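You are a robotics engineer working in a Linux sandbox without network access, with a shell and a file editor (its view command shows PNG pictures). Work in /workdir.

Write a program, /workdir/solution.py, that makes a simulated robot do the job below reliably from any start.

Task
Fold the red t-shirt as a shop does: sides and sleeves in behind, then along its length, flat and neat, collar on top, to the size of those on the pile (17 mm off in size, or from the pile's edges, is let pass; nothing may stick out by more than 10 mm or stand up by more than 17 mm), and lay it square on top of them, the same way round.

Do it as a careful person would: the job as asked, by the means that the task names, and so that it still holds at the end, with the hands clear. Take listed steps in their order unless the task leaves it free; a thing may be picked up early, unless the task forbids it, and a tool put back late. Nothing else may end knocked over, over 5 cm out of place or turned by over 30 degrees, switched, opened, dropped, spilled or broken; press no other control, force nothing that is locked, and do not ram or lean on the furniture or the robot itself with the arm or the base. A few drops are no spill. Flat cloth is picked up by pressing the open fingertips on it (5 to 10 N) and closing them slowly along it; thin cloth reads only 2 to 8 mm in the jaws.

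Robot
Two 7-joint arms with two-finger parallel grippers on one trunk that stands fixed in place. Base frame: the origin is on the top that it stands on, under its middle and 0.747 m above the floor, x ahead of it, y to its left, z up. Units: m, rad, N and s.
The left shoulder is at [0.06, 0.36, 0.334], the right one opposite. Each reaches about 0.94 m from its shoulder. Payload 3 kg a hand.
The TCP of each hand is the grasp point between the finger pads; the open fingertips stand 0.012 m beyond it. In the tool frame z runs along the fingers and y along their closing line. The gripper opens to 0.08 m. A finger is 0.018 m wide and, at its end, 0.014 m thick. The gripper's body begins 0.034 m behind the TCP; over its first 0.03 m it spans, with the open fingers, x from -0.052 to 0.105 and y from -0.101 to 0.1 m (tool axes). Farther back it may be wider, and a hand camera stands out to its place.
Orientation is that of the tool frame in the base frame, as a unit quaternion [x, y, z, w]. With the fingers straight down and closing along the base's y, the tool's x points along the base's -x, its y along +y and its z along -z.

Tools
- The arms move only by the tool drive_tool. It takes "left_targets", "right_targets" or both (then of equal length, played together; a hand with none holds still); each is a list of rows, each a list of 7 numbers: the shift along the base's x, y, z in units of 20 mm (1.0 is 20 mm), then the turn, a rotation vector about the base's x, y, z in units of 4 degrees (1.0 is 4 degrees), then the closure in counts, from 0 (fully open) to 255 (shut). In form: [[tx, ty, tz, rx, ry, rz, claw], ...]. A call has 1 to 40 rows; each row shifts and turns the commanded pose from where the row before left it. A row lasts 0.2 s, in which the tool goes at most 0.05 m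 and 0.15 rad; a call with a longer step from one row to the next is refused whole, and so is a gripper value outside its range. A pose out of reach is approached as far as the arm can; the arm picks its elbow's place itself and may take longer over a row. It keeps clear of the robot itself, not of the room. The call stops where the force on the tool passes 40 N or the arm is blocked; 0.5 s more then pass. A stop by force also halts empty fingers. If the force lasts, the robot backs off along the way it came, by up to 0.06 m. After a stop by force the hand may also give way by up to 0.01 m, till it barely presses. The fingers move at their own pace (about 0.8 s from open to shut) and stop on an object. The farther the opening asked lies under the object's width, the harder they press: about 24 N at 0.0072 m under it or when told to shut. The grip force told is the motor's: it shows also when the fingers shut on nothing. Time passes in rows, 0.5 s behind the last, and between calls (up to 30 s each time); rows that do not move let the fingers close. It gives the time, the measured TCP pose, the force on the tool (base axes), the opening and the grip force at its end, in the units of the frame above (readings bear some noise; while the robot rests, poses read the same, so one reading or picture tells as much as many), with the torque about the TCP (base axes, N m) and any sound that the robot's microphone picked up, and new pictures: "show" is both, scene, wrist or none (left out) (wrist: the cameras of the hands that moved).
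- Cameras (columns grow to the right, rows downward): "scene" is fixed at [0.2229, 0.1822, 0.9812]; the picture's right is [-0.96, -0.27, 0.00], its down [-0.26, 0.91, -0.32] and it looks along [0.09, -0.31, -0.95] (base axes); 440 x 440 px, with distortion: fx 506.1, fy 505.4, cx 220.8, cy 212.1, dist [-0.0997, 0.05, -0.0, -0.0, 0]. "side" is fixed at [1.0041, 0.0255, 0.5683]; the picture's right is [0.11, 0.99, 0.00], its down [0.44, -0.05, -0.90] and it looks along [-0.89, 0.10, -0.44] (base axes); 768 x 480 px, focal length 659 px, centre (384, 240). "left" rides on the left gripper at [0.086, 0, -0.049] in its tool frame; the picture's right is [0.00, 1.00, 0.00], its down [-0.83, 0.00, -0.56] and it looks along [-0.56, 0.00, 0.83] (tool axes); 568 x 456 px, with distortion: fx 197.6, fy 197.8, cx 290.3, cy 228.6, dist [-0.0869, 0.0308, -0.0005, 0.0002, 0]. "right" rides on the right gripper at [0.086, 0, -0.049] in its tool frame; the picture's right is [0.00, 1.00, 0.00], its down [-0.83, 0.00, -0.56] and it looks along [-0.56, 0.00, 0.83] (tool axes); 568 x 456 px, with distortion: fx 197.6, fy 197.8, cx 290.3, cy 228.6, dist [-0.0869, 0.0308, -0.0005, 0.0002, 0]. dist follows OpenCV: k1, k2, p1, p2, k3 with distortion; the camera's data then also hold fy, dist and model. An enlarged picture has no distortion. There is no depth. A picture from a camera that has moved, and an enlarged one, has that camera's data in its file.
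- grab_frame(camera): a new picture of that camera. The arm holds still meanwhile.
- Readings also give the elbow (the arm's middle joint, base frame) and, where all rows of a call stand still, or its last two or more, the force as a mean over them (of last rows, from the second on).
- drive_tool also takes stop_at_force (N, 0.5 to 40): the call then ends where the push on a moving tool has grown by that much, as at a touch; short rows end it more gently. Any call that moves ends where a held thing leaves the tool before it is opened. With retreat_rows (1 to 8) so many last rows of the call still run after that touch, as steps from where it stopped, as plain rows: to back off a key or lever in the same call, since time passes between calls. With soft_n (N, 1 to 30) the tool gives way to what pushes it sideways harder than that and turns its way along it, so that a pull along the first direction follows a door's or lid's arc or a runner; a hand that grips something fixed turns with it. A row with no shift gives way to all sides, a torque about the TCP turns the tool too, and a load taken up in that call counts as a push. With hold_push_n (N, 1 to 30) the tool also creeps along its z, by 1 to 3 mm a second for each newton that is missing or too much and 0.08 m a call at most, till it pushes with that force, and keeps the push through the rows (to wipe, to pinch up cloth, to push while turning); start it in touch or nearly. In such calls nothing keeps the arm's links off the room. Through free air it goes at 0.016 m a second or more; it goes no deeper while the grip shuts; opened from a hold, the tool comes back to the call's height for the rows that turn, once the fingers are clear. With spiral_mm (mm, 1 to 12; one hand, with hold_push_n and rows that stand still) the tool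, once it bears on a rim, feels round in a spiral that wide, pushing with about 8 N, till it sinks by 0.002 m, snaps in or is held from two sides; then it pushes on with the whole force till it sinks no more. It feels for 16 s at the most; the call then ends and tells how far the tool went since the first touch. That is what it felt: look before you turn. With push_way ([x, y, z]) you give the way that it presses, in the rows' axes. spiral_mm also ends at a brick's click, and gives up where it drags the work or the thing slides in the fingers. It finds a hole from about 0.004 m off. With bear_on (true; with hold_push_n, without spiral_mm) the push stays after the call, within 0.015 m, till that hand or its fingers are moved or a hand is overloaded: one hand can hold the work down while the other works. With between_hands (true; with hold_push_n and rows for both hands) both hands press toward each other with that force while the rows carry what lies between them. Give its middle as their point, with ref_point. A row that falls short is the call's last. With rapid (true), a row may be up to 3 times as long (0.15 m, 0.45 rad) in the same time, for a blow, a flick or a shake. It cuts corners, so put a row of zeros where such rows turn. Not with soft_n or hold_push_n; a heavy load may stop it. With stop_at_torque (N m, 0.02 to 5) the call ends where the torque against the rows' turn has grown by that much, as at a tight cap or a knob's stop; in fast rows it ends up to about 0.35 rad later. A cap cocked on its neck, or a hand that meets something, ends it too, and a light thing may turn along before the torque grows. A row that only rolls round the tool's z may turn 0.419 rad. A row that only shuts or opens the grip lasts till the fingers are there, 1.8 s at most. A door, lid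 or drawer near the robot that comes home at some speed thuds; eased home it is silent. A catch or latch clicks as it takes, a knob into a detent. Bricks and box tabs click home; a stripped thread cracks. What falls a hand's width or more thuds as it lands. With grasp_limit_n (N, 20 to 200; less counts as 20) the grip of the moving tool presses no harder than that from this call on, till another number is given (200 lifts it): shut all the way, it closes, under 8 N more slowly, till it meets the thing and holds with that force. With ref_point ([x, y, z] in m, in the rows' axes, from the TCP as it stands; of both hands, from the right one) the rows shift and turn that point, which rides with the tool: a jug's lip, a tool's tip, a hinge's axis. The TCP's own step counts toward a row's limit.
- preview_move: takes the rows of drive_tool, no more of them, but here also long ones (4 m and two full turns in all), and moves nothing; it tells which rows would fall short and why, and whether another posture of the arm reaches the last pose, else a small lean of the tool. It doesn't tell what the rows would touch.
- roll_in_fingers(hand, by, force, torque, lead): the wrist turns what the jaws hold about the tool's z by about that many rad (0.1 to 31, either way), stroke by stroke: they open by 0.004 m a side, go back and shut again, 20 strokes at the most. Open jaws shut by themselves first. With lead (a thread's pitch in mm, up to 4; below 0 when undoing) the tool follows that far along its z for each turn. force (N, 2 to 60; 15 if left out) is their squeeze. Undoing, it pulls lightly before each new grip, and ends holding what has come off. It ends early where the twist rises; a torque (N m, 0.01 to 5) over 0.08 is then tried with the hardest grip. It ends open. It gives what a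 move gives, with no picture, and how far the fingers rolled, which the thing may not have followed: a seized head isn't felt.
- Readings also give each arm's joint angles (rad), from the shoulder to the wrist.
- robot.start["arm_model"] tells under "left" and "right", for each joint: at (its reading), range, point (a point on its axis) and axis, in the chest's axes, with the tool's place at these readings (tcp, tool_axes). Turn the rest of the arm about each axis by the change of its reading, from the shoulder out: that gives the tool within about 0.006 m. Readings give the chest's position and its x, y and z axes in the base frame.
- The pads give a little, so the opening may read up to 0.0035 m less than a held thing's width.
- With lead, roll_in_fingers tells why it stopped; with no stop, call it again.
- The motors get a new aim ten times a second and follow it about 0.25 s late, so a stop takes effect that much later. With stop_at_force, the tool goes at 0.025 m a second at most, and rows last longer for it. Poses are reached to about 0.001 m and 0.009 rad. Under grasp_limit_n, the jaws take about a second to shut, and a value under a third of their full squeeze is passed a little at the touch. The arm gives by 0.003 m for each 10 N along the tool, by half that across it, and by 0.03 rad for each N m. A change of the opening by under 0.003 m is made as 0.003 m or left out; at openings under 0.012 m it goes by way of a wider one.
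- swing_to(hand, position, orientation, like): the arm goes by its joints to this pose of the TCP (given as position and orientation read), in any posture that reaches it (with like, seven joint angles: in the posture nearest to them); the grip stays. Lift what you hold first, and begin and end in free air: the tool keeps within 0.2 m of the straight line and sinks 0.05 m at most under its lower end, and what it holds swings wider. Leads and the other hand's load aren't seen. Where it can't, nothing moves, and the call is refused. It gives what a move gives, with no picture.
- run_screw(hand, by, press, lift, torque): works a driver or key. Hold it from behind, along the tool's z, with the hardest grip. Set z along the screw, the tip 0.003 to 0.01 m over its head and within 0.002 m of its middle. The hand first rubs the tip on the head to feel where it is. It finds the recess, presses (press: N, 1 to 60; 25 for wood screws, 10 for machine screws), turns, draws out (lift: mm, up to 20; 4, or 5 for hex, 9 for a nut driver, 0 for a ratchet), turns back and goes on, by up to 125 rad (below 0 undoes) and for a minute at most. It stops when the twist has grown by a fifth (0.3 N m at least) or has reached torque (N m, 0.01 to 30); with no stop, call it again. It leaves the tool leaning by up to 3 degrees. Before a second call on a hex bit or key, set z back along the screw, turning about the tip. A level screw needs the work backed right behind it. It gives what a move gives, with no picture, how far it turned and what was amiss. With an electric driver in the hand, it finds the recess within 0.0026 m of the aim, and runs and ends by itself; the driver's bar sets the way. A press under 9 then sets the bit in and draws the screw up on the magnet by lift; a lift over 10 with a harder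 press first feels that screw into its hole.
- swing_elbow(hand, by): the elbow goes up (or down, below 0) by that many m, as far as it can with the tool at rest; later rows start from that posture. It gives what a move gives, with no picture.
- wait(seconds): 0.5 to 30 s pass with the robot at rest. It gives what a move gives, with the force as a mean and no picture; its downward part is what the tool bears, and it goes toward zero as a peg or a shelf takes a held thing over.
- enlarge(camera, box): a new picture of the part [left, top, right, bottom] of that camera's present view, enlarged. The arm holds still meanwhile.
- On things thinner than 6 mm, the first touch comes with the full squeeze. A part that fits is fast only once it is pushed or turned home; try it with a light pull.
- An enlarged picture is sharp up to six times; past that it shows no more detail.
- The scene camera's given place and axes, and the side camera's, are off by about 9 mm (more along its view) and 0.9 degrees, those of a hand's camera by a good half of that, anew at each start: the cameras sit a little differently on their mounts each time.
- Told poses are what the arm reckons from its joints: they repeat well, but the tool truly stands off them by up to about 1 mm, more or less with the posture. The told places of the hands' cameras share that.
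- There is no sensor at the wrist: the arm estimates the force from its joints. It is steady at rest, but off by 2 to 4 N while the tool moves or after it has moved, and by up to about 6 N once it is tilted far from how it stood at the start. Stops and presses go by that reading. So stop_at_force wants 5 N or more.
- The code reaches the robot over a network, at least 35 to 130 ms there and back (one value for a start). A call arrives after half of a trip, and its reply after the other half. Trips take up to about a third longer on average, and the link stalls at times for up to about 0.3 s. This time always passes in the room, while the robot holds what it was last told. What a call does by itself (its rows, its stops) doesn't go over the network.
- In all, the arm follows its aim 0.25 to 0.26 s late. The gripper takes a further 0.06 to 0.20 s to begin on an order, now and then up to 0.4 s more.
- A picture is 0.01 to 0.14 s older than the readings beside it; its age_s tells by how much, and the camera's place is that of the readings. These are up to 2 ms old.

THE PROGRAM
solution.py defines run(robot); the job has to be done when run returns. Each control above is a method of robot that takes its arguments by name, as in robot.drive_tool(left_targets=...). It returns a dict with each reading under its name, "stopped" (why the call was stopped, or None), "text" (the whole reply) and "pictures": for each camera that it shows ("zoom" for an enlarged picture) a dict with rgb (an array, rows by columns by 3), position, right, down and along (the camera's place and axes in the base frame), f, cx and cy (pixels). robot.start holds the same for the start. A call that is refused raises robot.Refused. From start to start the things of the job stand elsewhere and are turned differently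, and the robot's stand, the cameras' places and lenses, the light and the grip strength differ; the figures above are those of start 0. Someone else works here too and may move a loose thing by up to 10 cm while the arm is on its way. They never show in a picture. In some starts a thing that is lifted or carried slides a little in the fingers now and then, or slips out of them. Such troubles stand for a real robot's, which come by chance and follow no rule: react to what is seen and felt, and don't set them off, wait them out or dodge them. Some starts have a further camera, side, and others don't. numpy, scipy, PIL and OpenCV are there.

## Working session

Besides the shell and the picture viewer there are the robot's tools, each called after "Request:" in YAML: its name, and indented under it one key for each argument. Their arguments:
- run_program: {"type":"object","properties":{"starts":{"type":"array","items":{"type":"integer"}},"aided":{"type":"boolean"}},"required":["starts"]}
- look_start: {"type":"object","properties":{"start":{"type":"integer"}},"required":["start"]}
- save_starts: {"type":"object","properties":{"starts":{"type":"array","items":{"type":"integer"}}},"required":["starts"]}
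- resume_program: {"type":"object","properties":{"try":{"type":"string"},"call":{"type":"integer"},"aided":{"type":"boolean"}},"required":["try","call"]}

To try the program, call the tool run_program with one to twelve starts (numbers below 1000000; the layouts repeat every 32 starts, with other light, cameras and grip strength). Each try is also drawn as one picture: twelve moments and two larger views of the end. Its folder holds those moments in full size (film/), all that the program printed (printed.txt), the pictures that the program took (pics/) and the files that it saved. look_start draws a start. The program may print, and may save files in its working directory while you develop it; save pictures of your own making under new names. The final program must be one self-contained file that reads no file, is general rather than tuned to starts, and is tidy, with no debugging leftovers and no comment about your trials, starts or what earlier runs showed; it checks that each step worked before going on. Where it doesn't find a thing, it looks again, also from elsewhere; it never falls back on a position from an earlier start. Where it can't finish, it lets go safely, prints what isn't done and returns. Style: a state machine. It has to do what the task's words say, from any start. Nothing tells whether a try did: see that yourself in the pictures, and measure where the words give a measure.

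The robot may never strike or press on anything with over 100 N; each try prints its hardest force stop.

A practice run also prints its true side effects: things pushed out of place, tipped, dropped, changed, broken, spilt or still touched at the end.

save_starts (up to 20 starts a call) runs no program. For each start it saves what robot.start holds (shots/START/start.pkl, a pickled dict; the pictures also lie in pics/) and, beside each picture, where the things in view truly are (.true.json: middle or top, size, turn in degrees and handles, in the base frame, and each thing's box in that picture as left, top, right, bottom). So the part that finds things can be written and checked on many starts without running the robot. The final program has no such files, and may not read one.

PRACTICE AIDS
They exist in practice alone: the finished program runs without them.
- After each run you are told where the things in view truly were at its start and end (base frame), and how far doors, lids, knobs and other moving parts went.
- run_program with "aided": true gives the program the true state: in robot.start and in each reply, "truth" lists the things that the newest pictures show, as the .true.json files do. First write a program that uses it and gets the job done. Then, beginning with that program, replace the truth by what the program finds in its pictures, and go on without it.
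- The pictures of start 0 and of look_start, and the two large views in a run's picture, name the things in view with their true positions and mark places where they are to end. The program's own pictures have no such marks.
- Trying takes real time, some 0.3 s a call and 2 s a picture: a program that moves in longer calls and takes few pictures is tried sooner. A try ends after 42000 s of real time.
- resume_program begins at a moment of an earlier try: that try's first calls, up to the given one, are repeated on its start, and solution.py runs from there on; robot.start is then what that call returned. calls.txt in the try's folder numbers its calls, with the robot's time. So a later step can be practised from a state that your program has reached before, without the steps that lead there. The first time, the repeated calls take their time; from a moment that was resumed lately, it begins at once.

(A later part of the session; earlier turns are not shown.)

```bash
cd /workdir/dev; cat m40_hands.py
```

```text
# ----------------------------------------------------------------------------------------------
# Handling cloth
# ----------------------------------------------------------------------------------------------

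# Heights of the fingertips: on the way to cloth, under its surface for a light push, and above that push to skim it.
HOVER, LIGHT_PUSH, SKIM = 0.09, 0.002, 0.005
# How far the pile stays behind a hand that draws it along.
LAG = 0.008
# How much of a folded shirt is taken between the fingers to carry it, and how far it then hangs down.
BITE, HANGING = 0.07, 0.19
WORK_AREA = ((-0.1, -0.75), (0.75, 0.75))
# Poses of the left hand for a wide view, as place, yaw and pitch; those of the right hand are opposite.
WIDE_VIEWS = (([0.375, 0.3, 0.49], 0, 22), ([0.33, 0.5, 0.47], 35, 10), ([0.36, 0.22, 0.49], -10, 0))


class Grip:
    """Where to pinch, along which heading the fingers close, and by how many degrees that may be off."""

    def __init__(self, place, closing, play=12, opening=0.03, lean=(0.0, 0.0)):
        self.place, self.closing, self.play = np.asarray(place, float), closing, play
        self.opening, self.lean = opening, lean


def part(ways, first, last=None):
    return {hand: w[first:last] for hand, w in ways.items()}


def tip_rise(pitch):
    """How high the middle of a pitched fingertip stands when its edge touches."""
    return 0.008 * abs(math.sin(math.radians(pitch)))


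def touching(way):
    """Where the middle of the fingertips stands when they touch a waypoint's place with their lower edge."""
    return way.tip + at(-0.007 * np.clip(way.pitch / 25, -1, 1) * direction(way.yaw), tip_rise(way.pitch))


def excess(*amounts):
    """The sum of the squares of those amounts that are above zero, in square centimetres."""
    return sum(np.maximum(0, 100 * amount) ** 2 for amount in amounts)


def mirrored(half):
    """The corners round a shape, from those along its left half."""
    return np.vstack([half, np.array(half)[::-1] * [1, -1, 1]])


def filled(corners):
    """Places all over the shape with these corners; further columns are blended along with them."""
    corners = np.array(corners, float)
    rim = np.vstack([np.linspace(a, b, int(norm((b - a)[:2]) / 0.08) + 1, endpoint=False)
                     for a, b in zip(corners, np.roll(corners, -1, axis=0))])
    middle = rim.mean(axis=0)
    return np.vstack([rim, (rim[::2] + middle) / 2, middle])


def scattered(places, prices, count):
    """So many of the places, by price, with no two close together."""
    prices = prices.copy()
    for _ in range(count):
        place = places[prices.argmin()]
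        prices[np.linalg.norm(places - place, axis=1) < 0.045] = np.inf
        yield place


class Bench:
    """The robot at its table: looks, finds room, and pinches, carries and lets go of cloth."""

    def __init__(self, robot):
        self.robot, self.body = robot, Body(robot)
        self.table = self.pile = None
        self.camera_shifts = {hand: np.zeros(3) for hand in HANDS}
        self.camera_turns = {hand: np.zeros(3) for hand in HANDS}

    def set_pile(self, pile):
        self.pile = self.body.pile = pile

    # Looking

    def picture(self, hand, data=None):
        picture = Picture(data or self.robot.grab_frame(camera=hand)["pictures"][hand])
        picture.correct(self.body.measured(hand), self.camera_shifts[hand], self.camera_turns[hand])
        return picture

    def enlarged(self, hand, picture, points):
        pixels = np.clip(picture.project(points), 0, picture.size)
        box = np.r_[pixels.min(axis=0), pixels.max(axis=0)].astype(int)
        if (box[2:] - box[:2]).min() < 20:
            return picture
        return self.picture(hand, self.robot.enlarge(camera=hand, box=box.tolist())["pictures"]["zoom"])

    def go(self, ways):
        """Takes empty hands to these waypoints, one for each."""
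        ways = {h: [w] for h, w in ways.items() if norm(self.body.now[h].pose[:3] - w.tip) > 0.01}
        if ways:
            self.begin(self.body.plan([ways]))

    def view(self, place, yaw, pitch):
        """Takes the left hand to this pose, and the right one opposite."""
        self.go({h: Way(np.multiply(place, [1, SIDE[h], 1]), yaw * SIDE[h], pitch, give=EXACT) for h in HANDS})

    def rest(self):
        """Takes the hands to where they see the table from the mast to its edge."""
        deep = np.interp(self.table.far, [0.52, 0.68], [0, 1])
        self.view(rest_place("left") + 0.08 * deep * UP, 0, 18 - 3 * deep)

    def stand_aside(self, hand):
        self.go({hand: Way(np.array([0.31, 0.58 * SIDE[hand], 0.3]), 40 * SIDE[hand], 10, give=EXACT)})

    def look(self, thickness=0.005):
        """The outline of the red shirt on the table, seen by both hands."""
        height = self.table.height + thickness
        self.rest()
        for next_view in (*WIDE_VIEWS, None):
            pictures = {h: self.picture(h) for h in HANDS}
            rough = Outline(pictures.values(), is_red, height, self.table, Grid(*WORK_AREA, 0.005))
            if rough.area > 0.006:
                low, high = rough.points.min(axis=0) - 0.05, rough.points.max(axis=0) + 0.05
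                corners = np.array([[x, y, height] for x in (low[0], high[0]) for y in (low[1], high[1])])
                outline = Outline([self.enlarged(h, p, corners) for h, p in pictures.items()],
                                  is_red, height, self.table, Grid(low, high, 0.0015))
                if outline.area > 0.006:
                    return outline
            if next_view:
                self.view(*next_view)
        raise Lost("the red t-shirt is not in sight")

    def look_down(self, place, height, shifts=(0.0,)):
        """Close pictures of this place from above, with a hand shifted sideways by so much for each."""
        hand = self.nearest_first(place)[0]
        bearing = heading(place - self.body.arms[hand].foot)
        plan = self.body.plan([{hand: [Way(at(Frame(place, yaw).place([0.063, shift]), height + 0.25), yaw, 18, give=EXACT)
                                       for shift in shifts]} for yaw in bearing + np.array([0, 30, -30, 70, -70])])
        corners = np.array([at(place + 0.2 * direction(a), height) for a in range(0, 360, 30)])
        self.begin(plan)
        pictures = [self.enlarged(hand, self.picture(hand), corners)]
        for way in plan.ways[hand][1:]:
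            self.check(self.body.move({hand: [way]}))
            pictures.append(self.enlarged(hand, self.picture(hand), corners))
        return pictures

    def look_at_pile(self, *colours):
        """The outline of what lies on the pile, for each of these colours."""
        middle, top = self.pile.middle, self.pile.top
        pictures, grid = self.look_down(middle, top), Grid(middle - 0.2, middle + 0.2, 0.0015)
        return [Outline(pictures, colour, top + 0.011, self.table, grid) for colour in colours]

    def unmoved(self, outline, hand, place):
        """Whether the hand's camera still sees the outline round this place."""
        grid = Grid(place[:2] - 0.08, place[:2] + 0.08, 0.002)
        picture = self.picture(hand)
        rgb, seen = grid.flatten(picture, outline.height)
        seen &= picture.unhidden(np.dstack([grid.xy, np.full(grid.shape, outline.height)])) & outline.shows(grid.xy)
        inside = seen & (outline.grid.sample(outline.plain, grid.xy) > 0.012)
        outside = seen & (outline.depth(grid.xy) < -0.02)
        if not outside.any():
            return True
        red = is_red(*tones(rgb, outside))
        return (inside & ~red).sum() <= 0.15 * inside.sum() and (outside & red).sum() <= 0.15 * outside.sum()

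    # Finding room

    def awkward(self, hand, xy, height):
        """A rough price for bringing the fingertips to these places."""
        arms = self.body.arms
        own, other, mast = (np.linalg.norm(xy - p, axis=-1) for p in (arms[hand].foot, arms[OTHER[hand]].foot, 0))
        passing = (xy[..., 0] - arms[hand].foot[0]) / own * norm(arms["left"].foot - arms["right"].foot)
        amounts = [np.interp(height, [0.1, 0.33], [0.235, 0.15]) - own, (own - 0.74) / 3, own - 0.86, 0.22 - other,
                   (0.16 - passing) * (own > 0.65),
                   np.interp(height, [0.1, 0.2], [0.16, 0.13]) - mast, (0.1 - self.pile.beside(xy)) * (height < 0.04)]
        return (excess(*amounts, *[xy @ normal + 0.12 - far for normal, far in self.body.walls])
                + 0.05 * (height < 0.1) * excess(0.31 - own, 0.25 - mast))

    def crowded(self, xy, margin=0.0, overhang=0.0):
        """A rough price for laying cloth at these places."""
        return excess(0.015 + margin - overhang - self.table.inset(xy),
                      *[0.03 + margin + xy @ outward - far for outward, far in self.table.sides],
                      2 * (0.015 + margin - self.pile.beside(xy)),
                      5 * (0.075 + margin - np.linalg.norm(xy, axis=-1)),
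                      1.5 * (margin - beside_plates(xy)))

    def sites(self, angles, cloth, hands, price=None, count=3):
        """The frames that leave the most room, the best one first.

        In the frame's own axes, cloth lists the corners with the overhang allowed there, and hands lists
        each hand's places with their heights. price adds to that, by origin and angle.
        """
        origins = Grid((0.0, -0.5), (0.68, 0.5), 0.0125).xy.reshape(-1, 2)
        angles, cloth = np.array(angles, float), filled(cloth)
        cloth[-1, 2] = -0.07  # with its middle near the edge, cloth slides off the table
        prices = np.zeros((len(angles), len(origins)))
        for row, angle in zip(prices, angles):
            turn = Frame((0, 0), angle)
            row += 0.5 * self.crowded(origins[:, None] + turn.place(cloth[:, :2]), overhang=cloth[:, 2]).sum(axis=1)
            good = row < row.min() + 150
            row[good] += price(origins[good], angle) if price else 0
            for hand, places in hands.items():
                places = np.array(places, float)
                row[good] += self.awkward(hand, origins[good, None] + turn.place(places[:, :2]), places[:, 2]).sum(axis=1)
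            row[~good] = np.inf
        found, dearest = [], 2 * prices.min() + 30
        while len(found) < count and prices.min() < dearest:
            i, j = np.unravel_index(prices.argmin(), prices.shape)
            found.append(Frame(origins[j], angles[i]))
            prices[np.ix_(np.abs(wrap(angles - angles[i])) < 12, np.linalg.norm(origins - origins[j], axis=1) < 0.03)] = np.inf
        return found

    def routes(self, shifts, cloth=None):
        """For each of these shifts of the pile, a price for drawing it there and the shift at which the route bends."""
        rim = self.pile.frame.place(packet_pattern()[::4])
        bends = shifts[:, None] * [[0.5, 0.5], [1, 0], [0, 1], [1, 0.4], [0.4, 1]]
        plate_gap, prices = min(beside_plates(rim).min() - 0.003, 0.01), 0
        for stop in (bends / 3, 2 * bends / 3, bends, *(bends + share * (shifts[:, None] - bends) for share in (0.3, 0.6, 1))):
            rims = rim + stop[:, :, None]
            prices += excess(plate_gap - beside_plates(rims), 0.07 - np.linalg.norm(rims, axis=-1),
                             -0.03 - self.table.inset(rims), cloth.depth(rims) + 0.02 if cloth else 0).max(axis=-1)
        prices = 20 * prices + 30 * (np.linalg.norm(bends, axis=-1) + np.linalg.norm(shifts[:, None] - bends, axis=-1))
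        return prices.min(axis=1), bends[np.arange(len(shifts)), prices.argmin(axis=1)]

    def open_place(self, hand):
        """The middle of the free part of the table."""
        ring = [[*(0.15 * direction(a)), 0] for a in range(0, 360, 45)]
        return self.sites([0], ring, {hand: [[0, 0, 0]]},
                          lambda origins, _: 20 * np.linalg.norm(origins - [0.32, 0], axis=1), 1)[0].origin

    # Moving

    @staticmethod
    def check(stopped):
        if stopped:
            raise Trouble(f"a move was stopped: {stopped}")

    def begin(self, plan):
        """Takes the hands to the start of a plan, by way of free air where they are hemmed in."""
        try:
            self.check(self.body.begin(plan))
        except NoWay:
            self.lift()
            self.check(self.body.begin(plan))

    def easy_grip(self, hand, place, opening, lean=(0.0, 0.0)):
        """A grip for which the hand may stand as it suits the arm."""
        return Grip(place, heading(place - self.body.arms[hand].foot) + 90, 60, opening, lean)

    def pinching(self, grips, carry, level=None):
        """The ways to take these grips, carry them along these waypoints and let go: one for each turn of the hands."""
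        level, choices = self.table.height if level is None else level, []
        for hand, grip in grips.items():
            bearing = heading(grip.place - self.body.arms[hand].foot)
            end = next(way.tip for way in reversed(carry[hand]) if way.tip is not None)
            leave = [Way(claw=claw_for(grip.opening)), Way(end + 0.03 * UP),
                     Way(end + 0.05 * UP + 0.06 * unit(rest_place(hand) - end), give=FREE)]
            choices.append([[Way(at(grip.place, level + HOVER), bearing + turn, give=(grip.play, 20, 0), lean=grip.lean),
                             Way(at(grip.place, level + 0.03)), Way(at(grip.place, level), claw=claw_for(grip.opening))]
                            + carry[hand] + leave
                            for turn in sorted((wrap(grip.closing + k - bearing) for k in (90, -90)), key=abs)])
        return [dict(zip(grips, ways)) for ways in itertools.product(*choices)]

    def folding(self, spans, closing, thickness):
        """The ways to fold with both hands. Each span is a place to pinch and the place to lay it on."""
        def apart(start):
            outward = start - spans[:, 0].mean(axis=0)
            return np.interp(norm(outward), [0.06, 0.13], [22, 0]) * unit(outward)

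        def arc(start, end):
            middle, level = (start + end) / 2, self.table.height + 0.008
            ways = [Way(at(middle + (start - middle) * math.cos(a), level + 0.75 * norm(start - middle) * math.sin(a)),
                        speed=0.15) for a in np.radians([45, 90, 135])]
            ways[1].give, ways[1].lean = (15, 20, 20), apart(start)
            return ways + [Way(at(end, self.table.height + thickness), give=(15, 20, 12),
                               lean=20 * unit(end - start) + apart(start), speed=0.12)]

        orders = sorted((dict(zip(HANDS, np.array(order))) for order in (spans, spans[::-1])),
                        key=lambda order: sum(self.awkward(h, span, 0).sum() - 20 * SIDE[h] * span[0, 1]
                                              for h, span in order.items()))
        return [ways for order in orders for ways in self.pinching(
            {h: Grip(span[0], closing, 15, 0.026, apart(span[0])) for h, span in order.items()},
            {h: arc(*span) for h, span in order.items()})]

    def sliding(self, places, frame, goal):
        """The ways to slide cloth from one frame to another with both hands, on two of these places of its own."""
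        turn, middle = wrap(goal.angle - frame.angle), places.mean(axis=0)
        steps = int(abs(turn) // 15) + 1
        paths = np.array([frame.toward(goal, share, middle).place(places) for share in np.linspace(0, 1, steps + 1)])
        left, right = ((self.awkward(h, paths, 0) + excess(0.035 - self.table.inset(paths))).max(axis=0) for h in HANDS)
        apart = paths[:, :, None] - paths[:, None]
        prices = left[:, None] + right + (0.3 * excess(0.24 - np.linalg.norm(apart, axis=-1))
                                          + 0.02 * excess(0.15 - apart[..., 1])).max(axis=0)
        # Cloth that trails behind a hand stays smooth; far ahead of both hands it wrinkles.
        drifts = Frame((0, 0), frame.angle + turn / 2).own(paths[-1, ::3] - paths[0, ::3])
        drifts /= np.maximum(np.linalg.norm(drifts, axis=1, keepdims=True), 0.05)
        offsets = places[::3] - places[:, None]
        ahead = (np.linalg.norm(offsets, axis=-1) * np.linalg.norm(drifts, axis=1) + (offsets * drifts).sum(axis=-1)) / 2
        prices += 3 * excess(np.minimum(ahead[:, None], ahead) - 0.05).mean(axis=-1)
        options = []
        for pair in zip(*np.unravel_index(np.argsort(prices, axis=None)[:9:4], prices.shape)):
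            options += self.pinching(
                {h: Grip(paths[0, i], heading(paths[:, i].mean(axis=0) - self.body.arms[h].foot) + 90 - turn / 2, 60, 0.02)
                 for h, i in zip(HANDS, pair)},
                {h: [Way(at(place, self.table.height), spin=turn / steps, speed=0.1) for place in paths[1:, i]]
                 for h, i in zip(HANDS, pair)})
        return options

    def stroking(self, frame, stroke):
        """The ways to stroke a shirt from one place of its own to another, while the other hand holds it down from behind."""
        first, last = frame.place(stroke)
        level, along, options = self.table.height, unit(last - first), []
        holds = frame.place(Grid((0.025, -0.11), (0.22, 0.115), 0.02).xy.reshape(-1, 2))
        gaps = np.linalg.norm(first - holds, axis=1) + 1e-6
        prices = (0.3 * excess(0.24 - gaps) + 0.1 * excess(0.93 - (first - holds) @ along / gaps)
                  + excess(0.04 - self.table.inset(holds)))
        for hand in self.nearest_first(last):
            holder = OTHER[hand]
            crossed = 0.02 * excess(0.1 - SIDE[holder] * (holds - first)[:, 1])
            for hold in scattered(holds, prices + crossed + self.awkward(holder, holds, 0), 2):
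                options += self.pinching(
                    {holder: self.easy_grip(holder, hold, 0.05), hand: Grip(first, heading(along) + 90, 12, 0.075, 5 * along)},
                    {holder: [Way(at(hold, level))] * 2,
                     hand: [Way(at(place, level + SKIM), speed=0.1) for place in (first, last)]})
        return options

    def laying(self, frame, level, pile, hands=HANDS):
        """The ways to lift a folded shirt by its fold and lay it on a pile, collar end first.

        The pinches reach in as far as the sleeves, so that the side folds don't swing open as it hangs.
        """
        goal, hang = pile.frame, pile.top + HANGING
        turn = wrap(goal.angle - frame.angle)
        halfway = Frame((frame.place([0.08, 0]) + goal.place([0.225, 0])) / 2, frame.angle + turn / 2)
        halfway.origin[0] = max(halfway.origin[0], 0.3)
        steps = [(frame, 0.04, level + 0.1, 0, 15), (frame, 0.08, hang + 0.03, 0, 25),
                 (halfway, 0, hang + 0.04, turn / 2, 30), (goal, 0.225, hang + 0.03, turn / 2, 35),
                 (goal, 0.215, hang, 0, 35), (goal, 0.12, hang - 0.095, 0, 30), (goal, BITE - 0.024, pile.top + 0.014, 0, 12)]
        grips, ways = {}, {}
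        for hand in hands:
            side = SIDE[hand] * np.sign(goal.axes[1, 1]) * (len(hands) - 1)
            grips[hand] = Grip(frame.place([BITE / 2 - 0.004, 0.05 * side]), frame.angle, 3 + 9 * abs(side),
                               BITE + 0.008, 15 * side * frame.axes[1])
            ways[hand] = [Way(at(site.place([along, 0.05 * side]), height), give=(10 * abs(side), 12, roll), spin=spin,
                              lean=20 * side * site.axes[1], speed=0.15, rows=3) for site, along, height, spin, roll in steps]
        return self.pinching(grips, ways, level)

    def dragging(self, legs):
        """The ways to draw the pile through these shifts, by a hand on its top."""
        places, top = self.pile.middle + np.array(legs), self.pile.top
        return [ways for hand in self.nearest_first(places[0]) for ways in self.pinching(
            {hand: Grip(self.pile.middle, heading(places[0] - self.body.arms[hand].foot) + 90, 60, 0.075)},
            {hand: [Way(at(place, top), speed=0.08) for place in places]}, top)]

    def patting(self, own, opening):
        """The ways to press on the top of the pile at this place of its own, with the fingers across it."""
        place = self.pile.frame.place(own)
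        return [ways for hand in self.nearest_first(place) for ways in self.pinching(
            {hand: Grip(place, self.pile.frame.angle + 90, 10, opening)}, {hand: [Way(at(place, self.pile.top))]}, self.pile.top)]

    def nearest_first(self, place):
        return sorted(HANDS, key=lambda hand: norm(place - self.body.arms[hand].foot))

    def cost(self, options, enough=14.0, pile=None):
        """The cost of the easiest of these moves with the pile standing so; infinite where there is no way."""
        self.body.pile = pile or self.pile
        try:
            return self.body.plan(options, enough).cost
        except NoWay:
            return math.inf
        finally:
            self.body.pile = self.pile

    def holds(self, hand):
        return self.body.now[hand].claw == SHUT and self.body.opening(hand) > 0.0008

    def yielded(self, hand):
        """How far the fingertips stand above the place that they are told."""
        return self.body.tip(hand)[2] - self.body.now[hand].pose[2]

    def press(self, ways, thickness):
        """Goes gently down toward these waypoints till the fingertips bear on cloth of at most this thickness.

        The push is felt by how far the arm gives. Gives the places to tell the hands for a light push. These
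        always lie above the table top, on which the closing fingers would judder.
        """
        body = self.body
        floors = {h: touching(w) for h, w in ways.items()}
        self.check(body.move({h: [Way(floors[h] + (thickness + left) * UP, claw=w.claw, speed=speed)
                                  for left, speed in ((0.024, 0.15), (0.009, 0.04), (0.004, 0.013))] for h, w in ways.items()}))
        unloaded, free = {h: np.clip(self.yielded(h), -0.004, 0.001) for h in ways}, body.last
        lowest = {h: self.table.height + tip_rise(w.pitch) + 0.0005 - unloaded[h] for h, w in ways.items()}

        def bears(hand):
            force = body.last[hand + "_ft_force"][2] - free[hand + "_ft_force"][2]
            return (self.yielded(hand) - unloaded[hand] > (0.0008 if force > 2 else 0.0016)
                    or body.now[hand].pose[2] < lowest[hand] + 0.0002)

        for _ in range(round((thickness + 0.02) / 0.0025)):
            steps = {h: [Way(at(floors[h], max(body.now[h].pose[2] - 0.0025, lowest[h])))] for h in ways if not bears(h)}
            if not steps:
                return {h: at(floors[h], max(body.tip(h)[2] - unloaded[h] - LIGHT_PUSH, lowest[h])) for h in ways}
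            if body.fell_short():
                break
            self.check(body.move(steps))
        raise Trouble("the fingertips found nothing to bear on")

    def touch(self, plan, outline, thickness):
        """Sets the fingertips on the cloth as planned, unless it has been moved. Gives the places for a light push."""
        self.begin(plan)
        if outline and not all(self.unmoved(outline, hand, w[2].tip) for hand, w in plan.ways.items()):
            raise Trouble("the t-shirt is no longer where it was seen")
        return self.press({h: w[2] for h, w in plan.ways.items()}, thickness)

    def pinch(self, plan, outline, thickness):
        """Takes the grips of a plan. Gives the rest of the plan."""
        body, tips = self.body, self.touch(plan, outline, thickness)
        for _ in range(4):
            openings = np.arange(max(map(body.opening, tips)), 0.012, -0.006)
            # Cloth that buckles between the closing fingers may stop the move.
            stopped = body.move({h: [Way(tip, claw=claw_for(opening)) for opening in openings]
                                 + [Way(claw=SHUT), Way(tip + 0.011 * UP)] for h, tip in tips.items()})
            if not stopped:
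                break
        self.check(stopped)
        if not all(self.holds(hand) for hand in plan.ways):
            raise Trouble("a pinch took no cloth")
        return part(plan.ways, 3)

    def push(self, plan, outline, thickness, deeper=0.0):
        """Sets the open fingertips on cloth and takes them along a plan from that height."""
        tips = self.touch(plan, outline, thickness)
        ways = {h: [Way(w.tip + tip - plan.ways[h][2].tip - deeper * UP, w.yaw, w.pitch, w.roll, EXACT, speed=w.speed)
                    for w in plan.ways[h][2:]] for h, tip in tips.items()}
        self.check(self.body.move(part(ways, 0, -3)))
        self.leave(ways)

    def drag(self, shift, thickness, cloth=None):
        """Draws the pile along by this shift, round the outline of cloth on the table."""
        bend = self.routes(shift[None], cloth)[1][0]
        self.stand_aside(self.nearest_first(self.pile.middle + bend)[1])
        self.push(self.body.plan(self.dragging((bend, shift + LAG * unit(shift - bend)))), None, thickness, LIGHT_PUSH)
        self.set_pile(self.pile.moved(shift))

    def carry(self, ways):
        """Carries the pinched cloth along the rest of a plan and lets go of it."""
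        self.check(self.body.move(part(ways, 0, -3)))
        if not all(self.holds(hand) for hand in ways):
            raise Trouble("the cloth slipped out of the fingers")
        self.leave(ways)

    def leave(self, ways):
        """Makes the last steps of a plan, which open the hands and lift them, as far as there is room."""
        self.check(self.try_moves(part(ways, -3, last) for last in (None, -1, -2)))

    def try_moves(self, moves):
        """Makes the first of these moves that there is room for."""
        for ways in moves:
            try:
                return self.body.move(ways)
            except NoWay:
                continue
        return None

    def let_go(self):
        """Puts down on the table whatever is held, opens the hands and lifts them clear."""
        body, level = self.body, self.table.height
        holding = [h for h in HANDS if self.holds(h)]
        if holding and max(body.tip(h)[2] for h in holding) > level + 0.05:
            middle = np.mean([body.tip(h) for h in holding], axis=0)
            shift = at(self.open_place(holding[0]) - middle[:2], 0)
            self.try_moves({h: [Way(body.tip(h) + share * shift, give=FREE),
                                Way(at(body.tip(h) + share * shift, level + height), give=FREE)] for h in holding}
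                           for height in (0.05, 0.1) for share in (1.0, 0.7, 0.4))
        body.move({h: [Way(claw=claw_for(0.04))] for h in HANDS})
        self.lift()

    def lift(self):
        """Raises the hands that are low, and takes them apart."""
        body = self.body
        for hand in sorted(HANDS, key=lambda h: -body.tip(h)[2]):
            tip = body.tip(hand)
            outward, apart = unit(tip[:2] - body.arms[hand].foot), unit((tip - body.tip(OTHER[hand]))[:2])
            shifts = 0.04 * apart, 0.06 * outward, 0.1 * direction(0), -0.08 * outward
            self.try_moves({hand: [Way(tip + at(shift, 0.1) / 4), Way(at(tip[:2] + shift, body.table + height), give=give)]}
                           for height in (0.2, 0.1) if body.table + height > tip[2] + 0.02
                           for give in (FREE, None) for shift in shifts)
```

```bash
cd /workdir/dev; cat m30_sight.py; cat sm.sh r.sh
```

```text
def tones(rgb, ground):
    """The colours in units of the table top's, which is the bright part of the given cells."""
    values = rgb[ground].astype(np.float32)
    white = np.median(values[values[:, 1] >= np.percentile(values[:, 1], 80)], axis=0)
    return np.moveaxis((cv2.GaussianBlur(rgb.astype(np.float32), (0, 0), 0.7) + 3) / (white + 3), 2, 0)


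def is_red(red, green, blue):
    return (red > 1.32 * green) & (red > 1.28 * blue) & (green * green < 1.3 * red * blue)


def is_blue(red, green, blue):
    return (blue > 1.35 * red) & (blue > 1.16 * green)


def is_red_or_blue(*tone):
    return is_red(*tone) | is_blue(*tone)


def largest_patch(mask):
    """The largest connected part of a mask, with its holes filled."""
    mask = cv2.morphologyEx(mask.astype(np.uint8), cv2.MORPH_OPEN, np.ones((3, 3), np.uint8))
    contours = cv2.findContours(mask, cv2.RETR_EXTERNAL, cv2.CHAIN_APPROX_SIMPLE)[0]
    patch = np.zeros_like(mask)
    if contours:
        cv2.drawContours(patch, [max(contours, key=cv2.contourArea)], 0, 1, -1)
    return patch > 0


# ----------------------------------------------------------------------------------------------
# Shapes
#
# A place on a shirt is two numbers: how far up from the hem, and how far to the left of the middle.
# ----------------------------------------------------------------------------------------------

BODY, SHOULDER, LENGTH = 0.156, 0.419, 0.436
SLEEVE_TIP = np.array([0.33, 0.248])
HALF_SHIRT = np.array([[0, BODY], [0.253, BODY], [0.25, 0.199], SLEEVE_TIP, [0.384, 0.16], [0.421, 0.07],
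                       [LENGTH, 0.054], [0.425, 0.03]])
PACKET = np.array([0.22, 0.18])


def pattern(right=-1.0, left=1.0, bottom=0.0):
    """Points evenly spread round a t-shirt that is cut off at these lines."""
    corners = np.vstack([HALF_SHIRT, HALF_SHIRT[::-1] * [1, -1]])
    for column, bound, sign in ((1, right, 1), (1, left, -1), (0, bottom, 1)):
        kept = []
        for a, b in zip(corners, np.roll(corners, -1, axis=0)):
            in_a, in_b = sign * (a[column] - bound), sign * (b[column] - bound)
            kept += [a] if in_a >= 0 else []
            kept += [a + (b - a) * in_a / (in_a - in_b)] if in_a * in_b < 0 else []
        corners = np.array(kept)
    corners = np.vstack([corners, corners[:1]])
    run = np.r_[0, np.cumsum(np.linalg.norm(np.diff(corners, axis=0), axis=1))]
    marks = np.arange(0, run[-1], 0.006)
    return np.c_[np.interp(marks, run, corners[:, 0]), np.interp(marks, run, corners[:, 1])]


def packet_pattern(size=PACKET):
    """Points round a folded t-shirt, counted from the middle of its fold."""
    return pattern(-size[1] / 2, size[1] / 2, LENGTH - size[0]) - [LENGTH - size[0], 0]


class Frame:
    """A shirt's own axes on the table: the origin, the heading from hem to collar, and the scales."""

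    def __init__(self, origin, angle, scale=(1.0, 1.0)):
        self.origin, self.angle, self.scale = np.array(origin, float), float(angle), np.array(scale, float)
        self.axes = np.array([direction(angle), direction(angle + 90)])

    def place(self, own):
        return self.origin + (np.asarray(own, float) * self.scale) @ self.axes

    def own(self, xy):
        return (np.asarray(xy, float)[..., :2] - self.origin) @ self.axes.T / self.scale

    def toward(self, goal, share, pivot):
        """The frame so far on the way to another, with this place of its own going straight."""
        turned = Frame((1 - share) * self.place(pivot) + share * goal.place(pivot),
                       self.angle + share * wrap(goal.angle - self.angle))
        return Frame(turned.place(-pivot), turned.angle)


class Outline:
    """A patch of one colour on a level plane, as far as all the pictures agree on it."""

    def __init__(self, pictures, colour, height, table, grid):
        self.grid, self.height = grid, height
        on_table = table.covers(grid.xy)
        self.seen, coloured, ruled_out = np.zeros((3, *grid.shape), bool)
        for picture in pictures:
            rgb, seen = grid.flatten(picture, height)
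            seen &= on_table & picture.unhidden(np.dstack([grid.xy, np.full(grid.shape, height)]))
            if seen.any():
                mask = seen & colour(*tones(rgb, seen))
                coloured |= mask
                ruled_out |= seen & ~ndimage.binary_fill_holes(mask)
                self.seen |= seen
        self.mask = largest_patch(self.seen & ~ruled_out)
        self.area = self.mask.sum() * grid.cell ** 2
        self.printed = (self.mask & ~coloured).sum() * grid.cell ** 2
        self.points = grid.xy[self.mask]
        self.middle = self.points.mean(axis=0) if self.area else None
        inside, outside, self.in_view, self.plain = (
            grid.cell * (cv2.distanceTransform(m.astype(np.uint8), cv2.DIST_L2, 5) - 0.5)
            for m in (self.mask | ~self.seen, ~self.mask, self.seen, self.mask & coloured))
        self.depths = np.where(self.mask, inside, -outside)

    def depth(self, xy):
        """How far inside the patch these places are."""
        return self.grid.sample(self.depths, xy, -0.1)

    def shows(self, xy):
        return self.grid.sample(self.in_view, xy) > 0.006

    def agreement(self, xy, within=0.007):
        """For each of these places, how well it lies on the outline, from 0 to 1; unseen ones count a half."""
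        return np.where(self.shows(xy), np.exp(-(self.depth(xy) / within) ** 2), 0.5)

    def refine(self, frame, points):
        """The frame near this one in which the points lie best on the outline."""
        middle = points.mean(axis=0)

        def framed(x):
            trial = Frame((0, 0), frame.angle + 300 * x[2], frame.scale * (1 + 5 * x[3:]))
            return Frame(frame.place(middle) + x[:2] - trial.place(middle), trial.angle, trial.scale)

        def gaps(x):
            trial = framed(x)
            xy = trial.place(points)
            return np.r_[self.depth(xy) * self.shows(xy), np.repeat(0.015 * (trial.scale - 1), 8)]

        x = np.zeros(5)
        for softness in (0.01, 0.003):
            x = optimize.least_squares(gaps, x, loss="cauchy", f_scale=softness, x_scale=0.01, max_nfev=15).x
        return framed(x)

    def fit(self, points, angles=range(0, 360, 4)):
        """The frame in which a pattern lies best on the outline, going by its lower edge."""
        angles, cells, bottom = np.array(angles, float), self.points[::5], points[:, 0].min()
        low = points[points[:, 0] < bottom + 0.05, 1]
        frames = []
        for angle in angles:
            own = Frame((0, 0), angle).own(cells)
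            edge = np.percentile(own[:, 0], 2) - 0.006
            across = np.percentile(own[own[:, 0] < edge + 0.05, 1], [2, 98]).mean()
            frames.append(Frame(Frame((0, 0), angle).place([edge - bottom, across - (low.min() + low.max()) / 2]), angle))
        scores = np.array([self.agreement(f.place(points), 0.014).mean() for f in frames])
        best = []
        while len(best) < 4 and scores.max() > 0:
            best.append(self.refine(frames[scores.argmax()], points))
            scores[np.abs(wrap(angles - angles[scores.argmax()])) < 25] = 0
        return max(best, key=lambda f: self.agreement(f.place(points), 0.005).mean() - np.abs(f.scale - 1).sum())

    def hem(self):
        """The frame of a t-shirt whose hem lies flat on the robot's side of the patch; None if there is no such hem."""
        points = pattern()[pattern()[:, 0] < 0.06]
        frame = self.fit(points, range(-60, 61, 4))
        agreement, parts = self.agreement(frame.place(points), 0.01), np.sign(points[:, 1]) * (points[:, 0] > 0.004)
        fits = all(agreement[parts == part].mean() > 0.8 for part in (-1, 0, 1)) and abs(frame.scale[1] - 1) < 0.08
        return Frame(frame.origin, frame.angle) if fits else None

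    def hull(self):
        return cv2.convexHull(self.points.astype(np.float32))[:, 0]

    def tip(self, place, inset):
        """A place to pinch the corner near this place, and the heading in which that corner points."""
        near = self.points[np.linalg.norm(self.points - place, axis=1) < 0.04]
        outward = unit(place - near.mean(axis=0))
        return place - inset * outward, heading(outward)

    def edge(self, frame, axis, side, first, last):
        """The frame's own places on the edge that faces along one of its axes, from first to last on the other."""
        own = frame.own(self.points)
        slices = [own[np.abs(own[:, 1 - axis] - mark) < 0.003] for mark in np.arange(first, last, 0.006)]
        places = np.reshape([cells[np.argmax(side * cells[:, axis])] for cells in slices if len(cells)], (-1, 2))
        return places[self.shows(frame.place(places))]

    def farthest(self, place):
        return self.points[np.linalg.norm(self.points - place, axis=1).argmax()]


# ----------------------------------------------------------------------------------------------
# The table and the pile
# ----------------------------------------------------------------------------------------------

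# The plates under the arms: the middle of the left one, and half their size.
PLATE, PLATE_HALF = np.array([0.03, 0.36]), np.array([0.13, 0.10])
# How far under its top a folded shirt is widest.
ROUNDING = 0.009


def box_distance(offsets, half):
    beyond = np.abs(offsets) - half
    return np.linalg.norm(np.maximum(beyond, 0), axis=-1) + np.minimum(beyond.max(axis=-1), 0)


def beside_plates(xy):
    return box_distance(np.stack([xy[..., 0], np.abs(xy[..., 1])], -1) - PLATE, PLATE_HALF)


class Table:
    """The top that the robot stands on: its height, its front edge and its sides."""

    def __init__(self, pictures):
        self.height = -0.005
        grid, slopes = Grid((-0.1, -0.9), (0.9, 0.9), 0.004), []
        for picture in pictures:
            rgb, seen = grid.flatten(picture, self.height)
            tone = cv2.GaussianBlur(np.log(rgb.astype(np.float32) + 12), (0, 0), 1.0)
            slopes.append((*np.gradient(tone, axis=(0, 1)), cv2.erode(seen.astype(np.uint8), grid.disc(0.012))))

        def nearest_edge(angles, fars, along):
            """Heading and distance of the nearest long straight edge, and how clear it is."""
            score = np.zeros((len(angles), len(fars)))
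            for row, normal in zip(score, map(direction, angles)):
                cells = np.round(grid.index(fars[:, None, None] * normal + along[:, None] * perp(normal))).astype(int)
                cells = tuple(np.moveaxis(np.clip(cells, 0, np.array(grid.shape) - 1), 2, 0))
                edges = [(np.linalg.norm(dx[cells] * normal[0] + dy[cells] * normal[1], axis=-1)
                          - 2 * np.linalg.norm(dy[cells] * normal[0] - dx[cells] * normal[1], axis=-1)) * seen[cells]
                         for dx, dy, seen in slopes]
                row += np.clip(np.max(edges, axis=0) / 0.06, 0, 1).mean(axis=1)
            profile = score.max(axis=0)
            first = int(np.argmax(profile > 0.7 * profile.max()))
            peak = first + int(np.argmax(profile[first:first + 8]))
            return angles[np.argmax(score[:, peak])], fars[peak], profile[peak]

        angle, self.far, _ = nearest_edge(np.arange(-45, 45.1), np.arange(0.24, 0.86, 0.004), np.arange(-0.42, 0.421, 0.012))
        self.normal, self.sides, self.leeway = direction(angle), [], math.inf
        for side in (1, -1):
            outward = side * perp(self.normal)
            least = PLATE * [1, side] @ outward + 0.08
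            _, far, clear = nearest_edge([heading(outward)], np.arange(least + 0.03, 0.82, 0.004),
                                         -side * (self.far - np.arange(0.02, 0.3, 0.008)))
            self.sides.append((outward, far if clear > 0.6 else least))

    def inset(self, xy):
        return self.far - np.asarray(xy)[..., :2] @ self.normal

    def settle_sides(self, places):
        """Moves the sides out as far as these places, which are known to be on the top, and disregards all beyond."""
        self.sides, self.leeway = [(outward, max(far, (places @ outward).max())) for outward, far in self.sides], 0.05

    def covers(self, xy):
        return np.all([self.inset(xy) > 0.002] + [xy @ outward < far + self.leeway for outward, far in self.sides], axis=0)


class Pile:
    """The folded shirts: the height of their top, and its frame with the origin in the middle of the fold."""

    def __init__(self, pictures, table):
        wide = Grid((-0.1, -0.85), (0.8, 0.85), 0.005)
        found = max((Outline([p], is_blue, table.height + 0.05, table, wide) for p in pictures), key=lambda o: o.area)
        if found.area < 0.02:
            raise Trouble("the pile is not in sight")
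        self.middle, self.top = found.middle, table.height + 0.06
        self.measure(pictures, table)

    def outline(self, pictures, table):
        return Outline(pictures, is_blue, self.top - ROUNDING, table, Grid(self.middle - 0.25, self.middle + 0.25, 0.0015))

    def measure(self, pictures, table):
        outline, points = self.outline(pictures, table), packet_pattern()
        if outline.area < 0.02:
            raise Trouble("the pile is not in sight")
        frame = outline.fit(points)
        self.frame, self.size = Frame(frame.origin, frame.angle), PACKET * frame.scale
        self.middle, self.extent = self.frame.place([self.size[0] / 2, 0]), np.ptp(self.frame.own(outline.points), axis=0)

    def measure_height(self, first, second, table):
        """Sets the height at which two pictures from places side by side agree."""
        middles = [self.outline([p], table).middle for p in (first, second)]
        if any(middle is None for middle in middles):
            raise Trouble("the pile is not in sight")
        base = (second.position - first.position)[:2]
        parallax = (middles[0] - middles[1]) @ base / (base @ base)
        self.top += (first.position[2] - self.top + ROUNDING) * parallax / (1 + parallax)

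    def moved(self, shift):
        """The pile as it would stand after this shift."""
        pile = copy.copy(self)
        pile.frame, pile.middle = Frame(self.frame.origin + shift, self.frame.angle), self.middle + shift
        return pile

    def overhang(self, xy):
        """How far these places reach beyond the fold and the right side, and beyond the collar and the left side."""
        own = self.frame.own(xy) - [self.size[0] / 2, 0]
        return np.array([-own.min(axis=0), own.max(axis=0)]) - self.extent / 2

    def beside(self, xy):
        return box_distance(self.frame.own(xy) - [self.size[0] / 2, 0], self.size / 2 + 0.008)

    def distance(self, points):
        return np.maximum(self.beside(points), points[..., 2] - self.top)
# sm.sh RUN: one line of states for each try
for d in /workdir/runs/$1_start*; do echo "== $(basename $d): $(grep '^#\|^END\|HALT\|CRASH' $d/notes.txt | awk '/^#/{ if($3=="inspect") printf "(%s) ",$9; else if($3!~/survey|gauge|align_cameras|make_room|check_folds|measure_pile|finish/) printf "%s:%s ",$3,substr($2,3,length($2)-3); next}{printf "%s ",$0}' | sed 's/fold_//g;s/lay_by_//g;s/_out//g')"; grep '^PRINT\|^TEXT\|Error' $d/notes.txt | sed "s,^TEXT [0-9]*,TEXT," | cut -c1-150 | uniq -c; done
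# r.sh : notes and looks of the newest try
d=$(ls -d /workdir/runs/*_start* | tail -1); cut -c1-200 $d/notes.txt | grep -v 'look t\|^      \[\[\|File "\|~~~' | tail -${1:-25}; cd /workdir/dev; python3 ov.py ${2:-4} $(basename $d):${3:-0,1,2,3,4,5,6,7}
```

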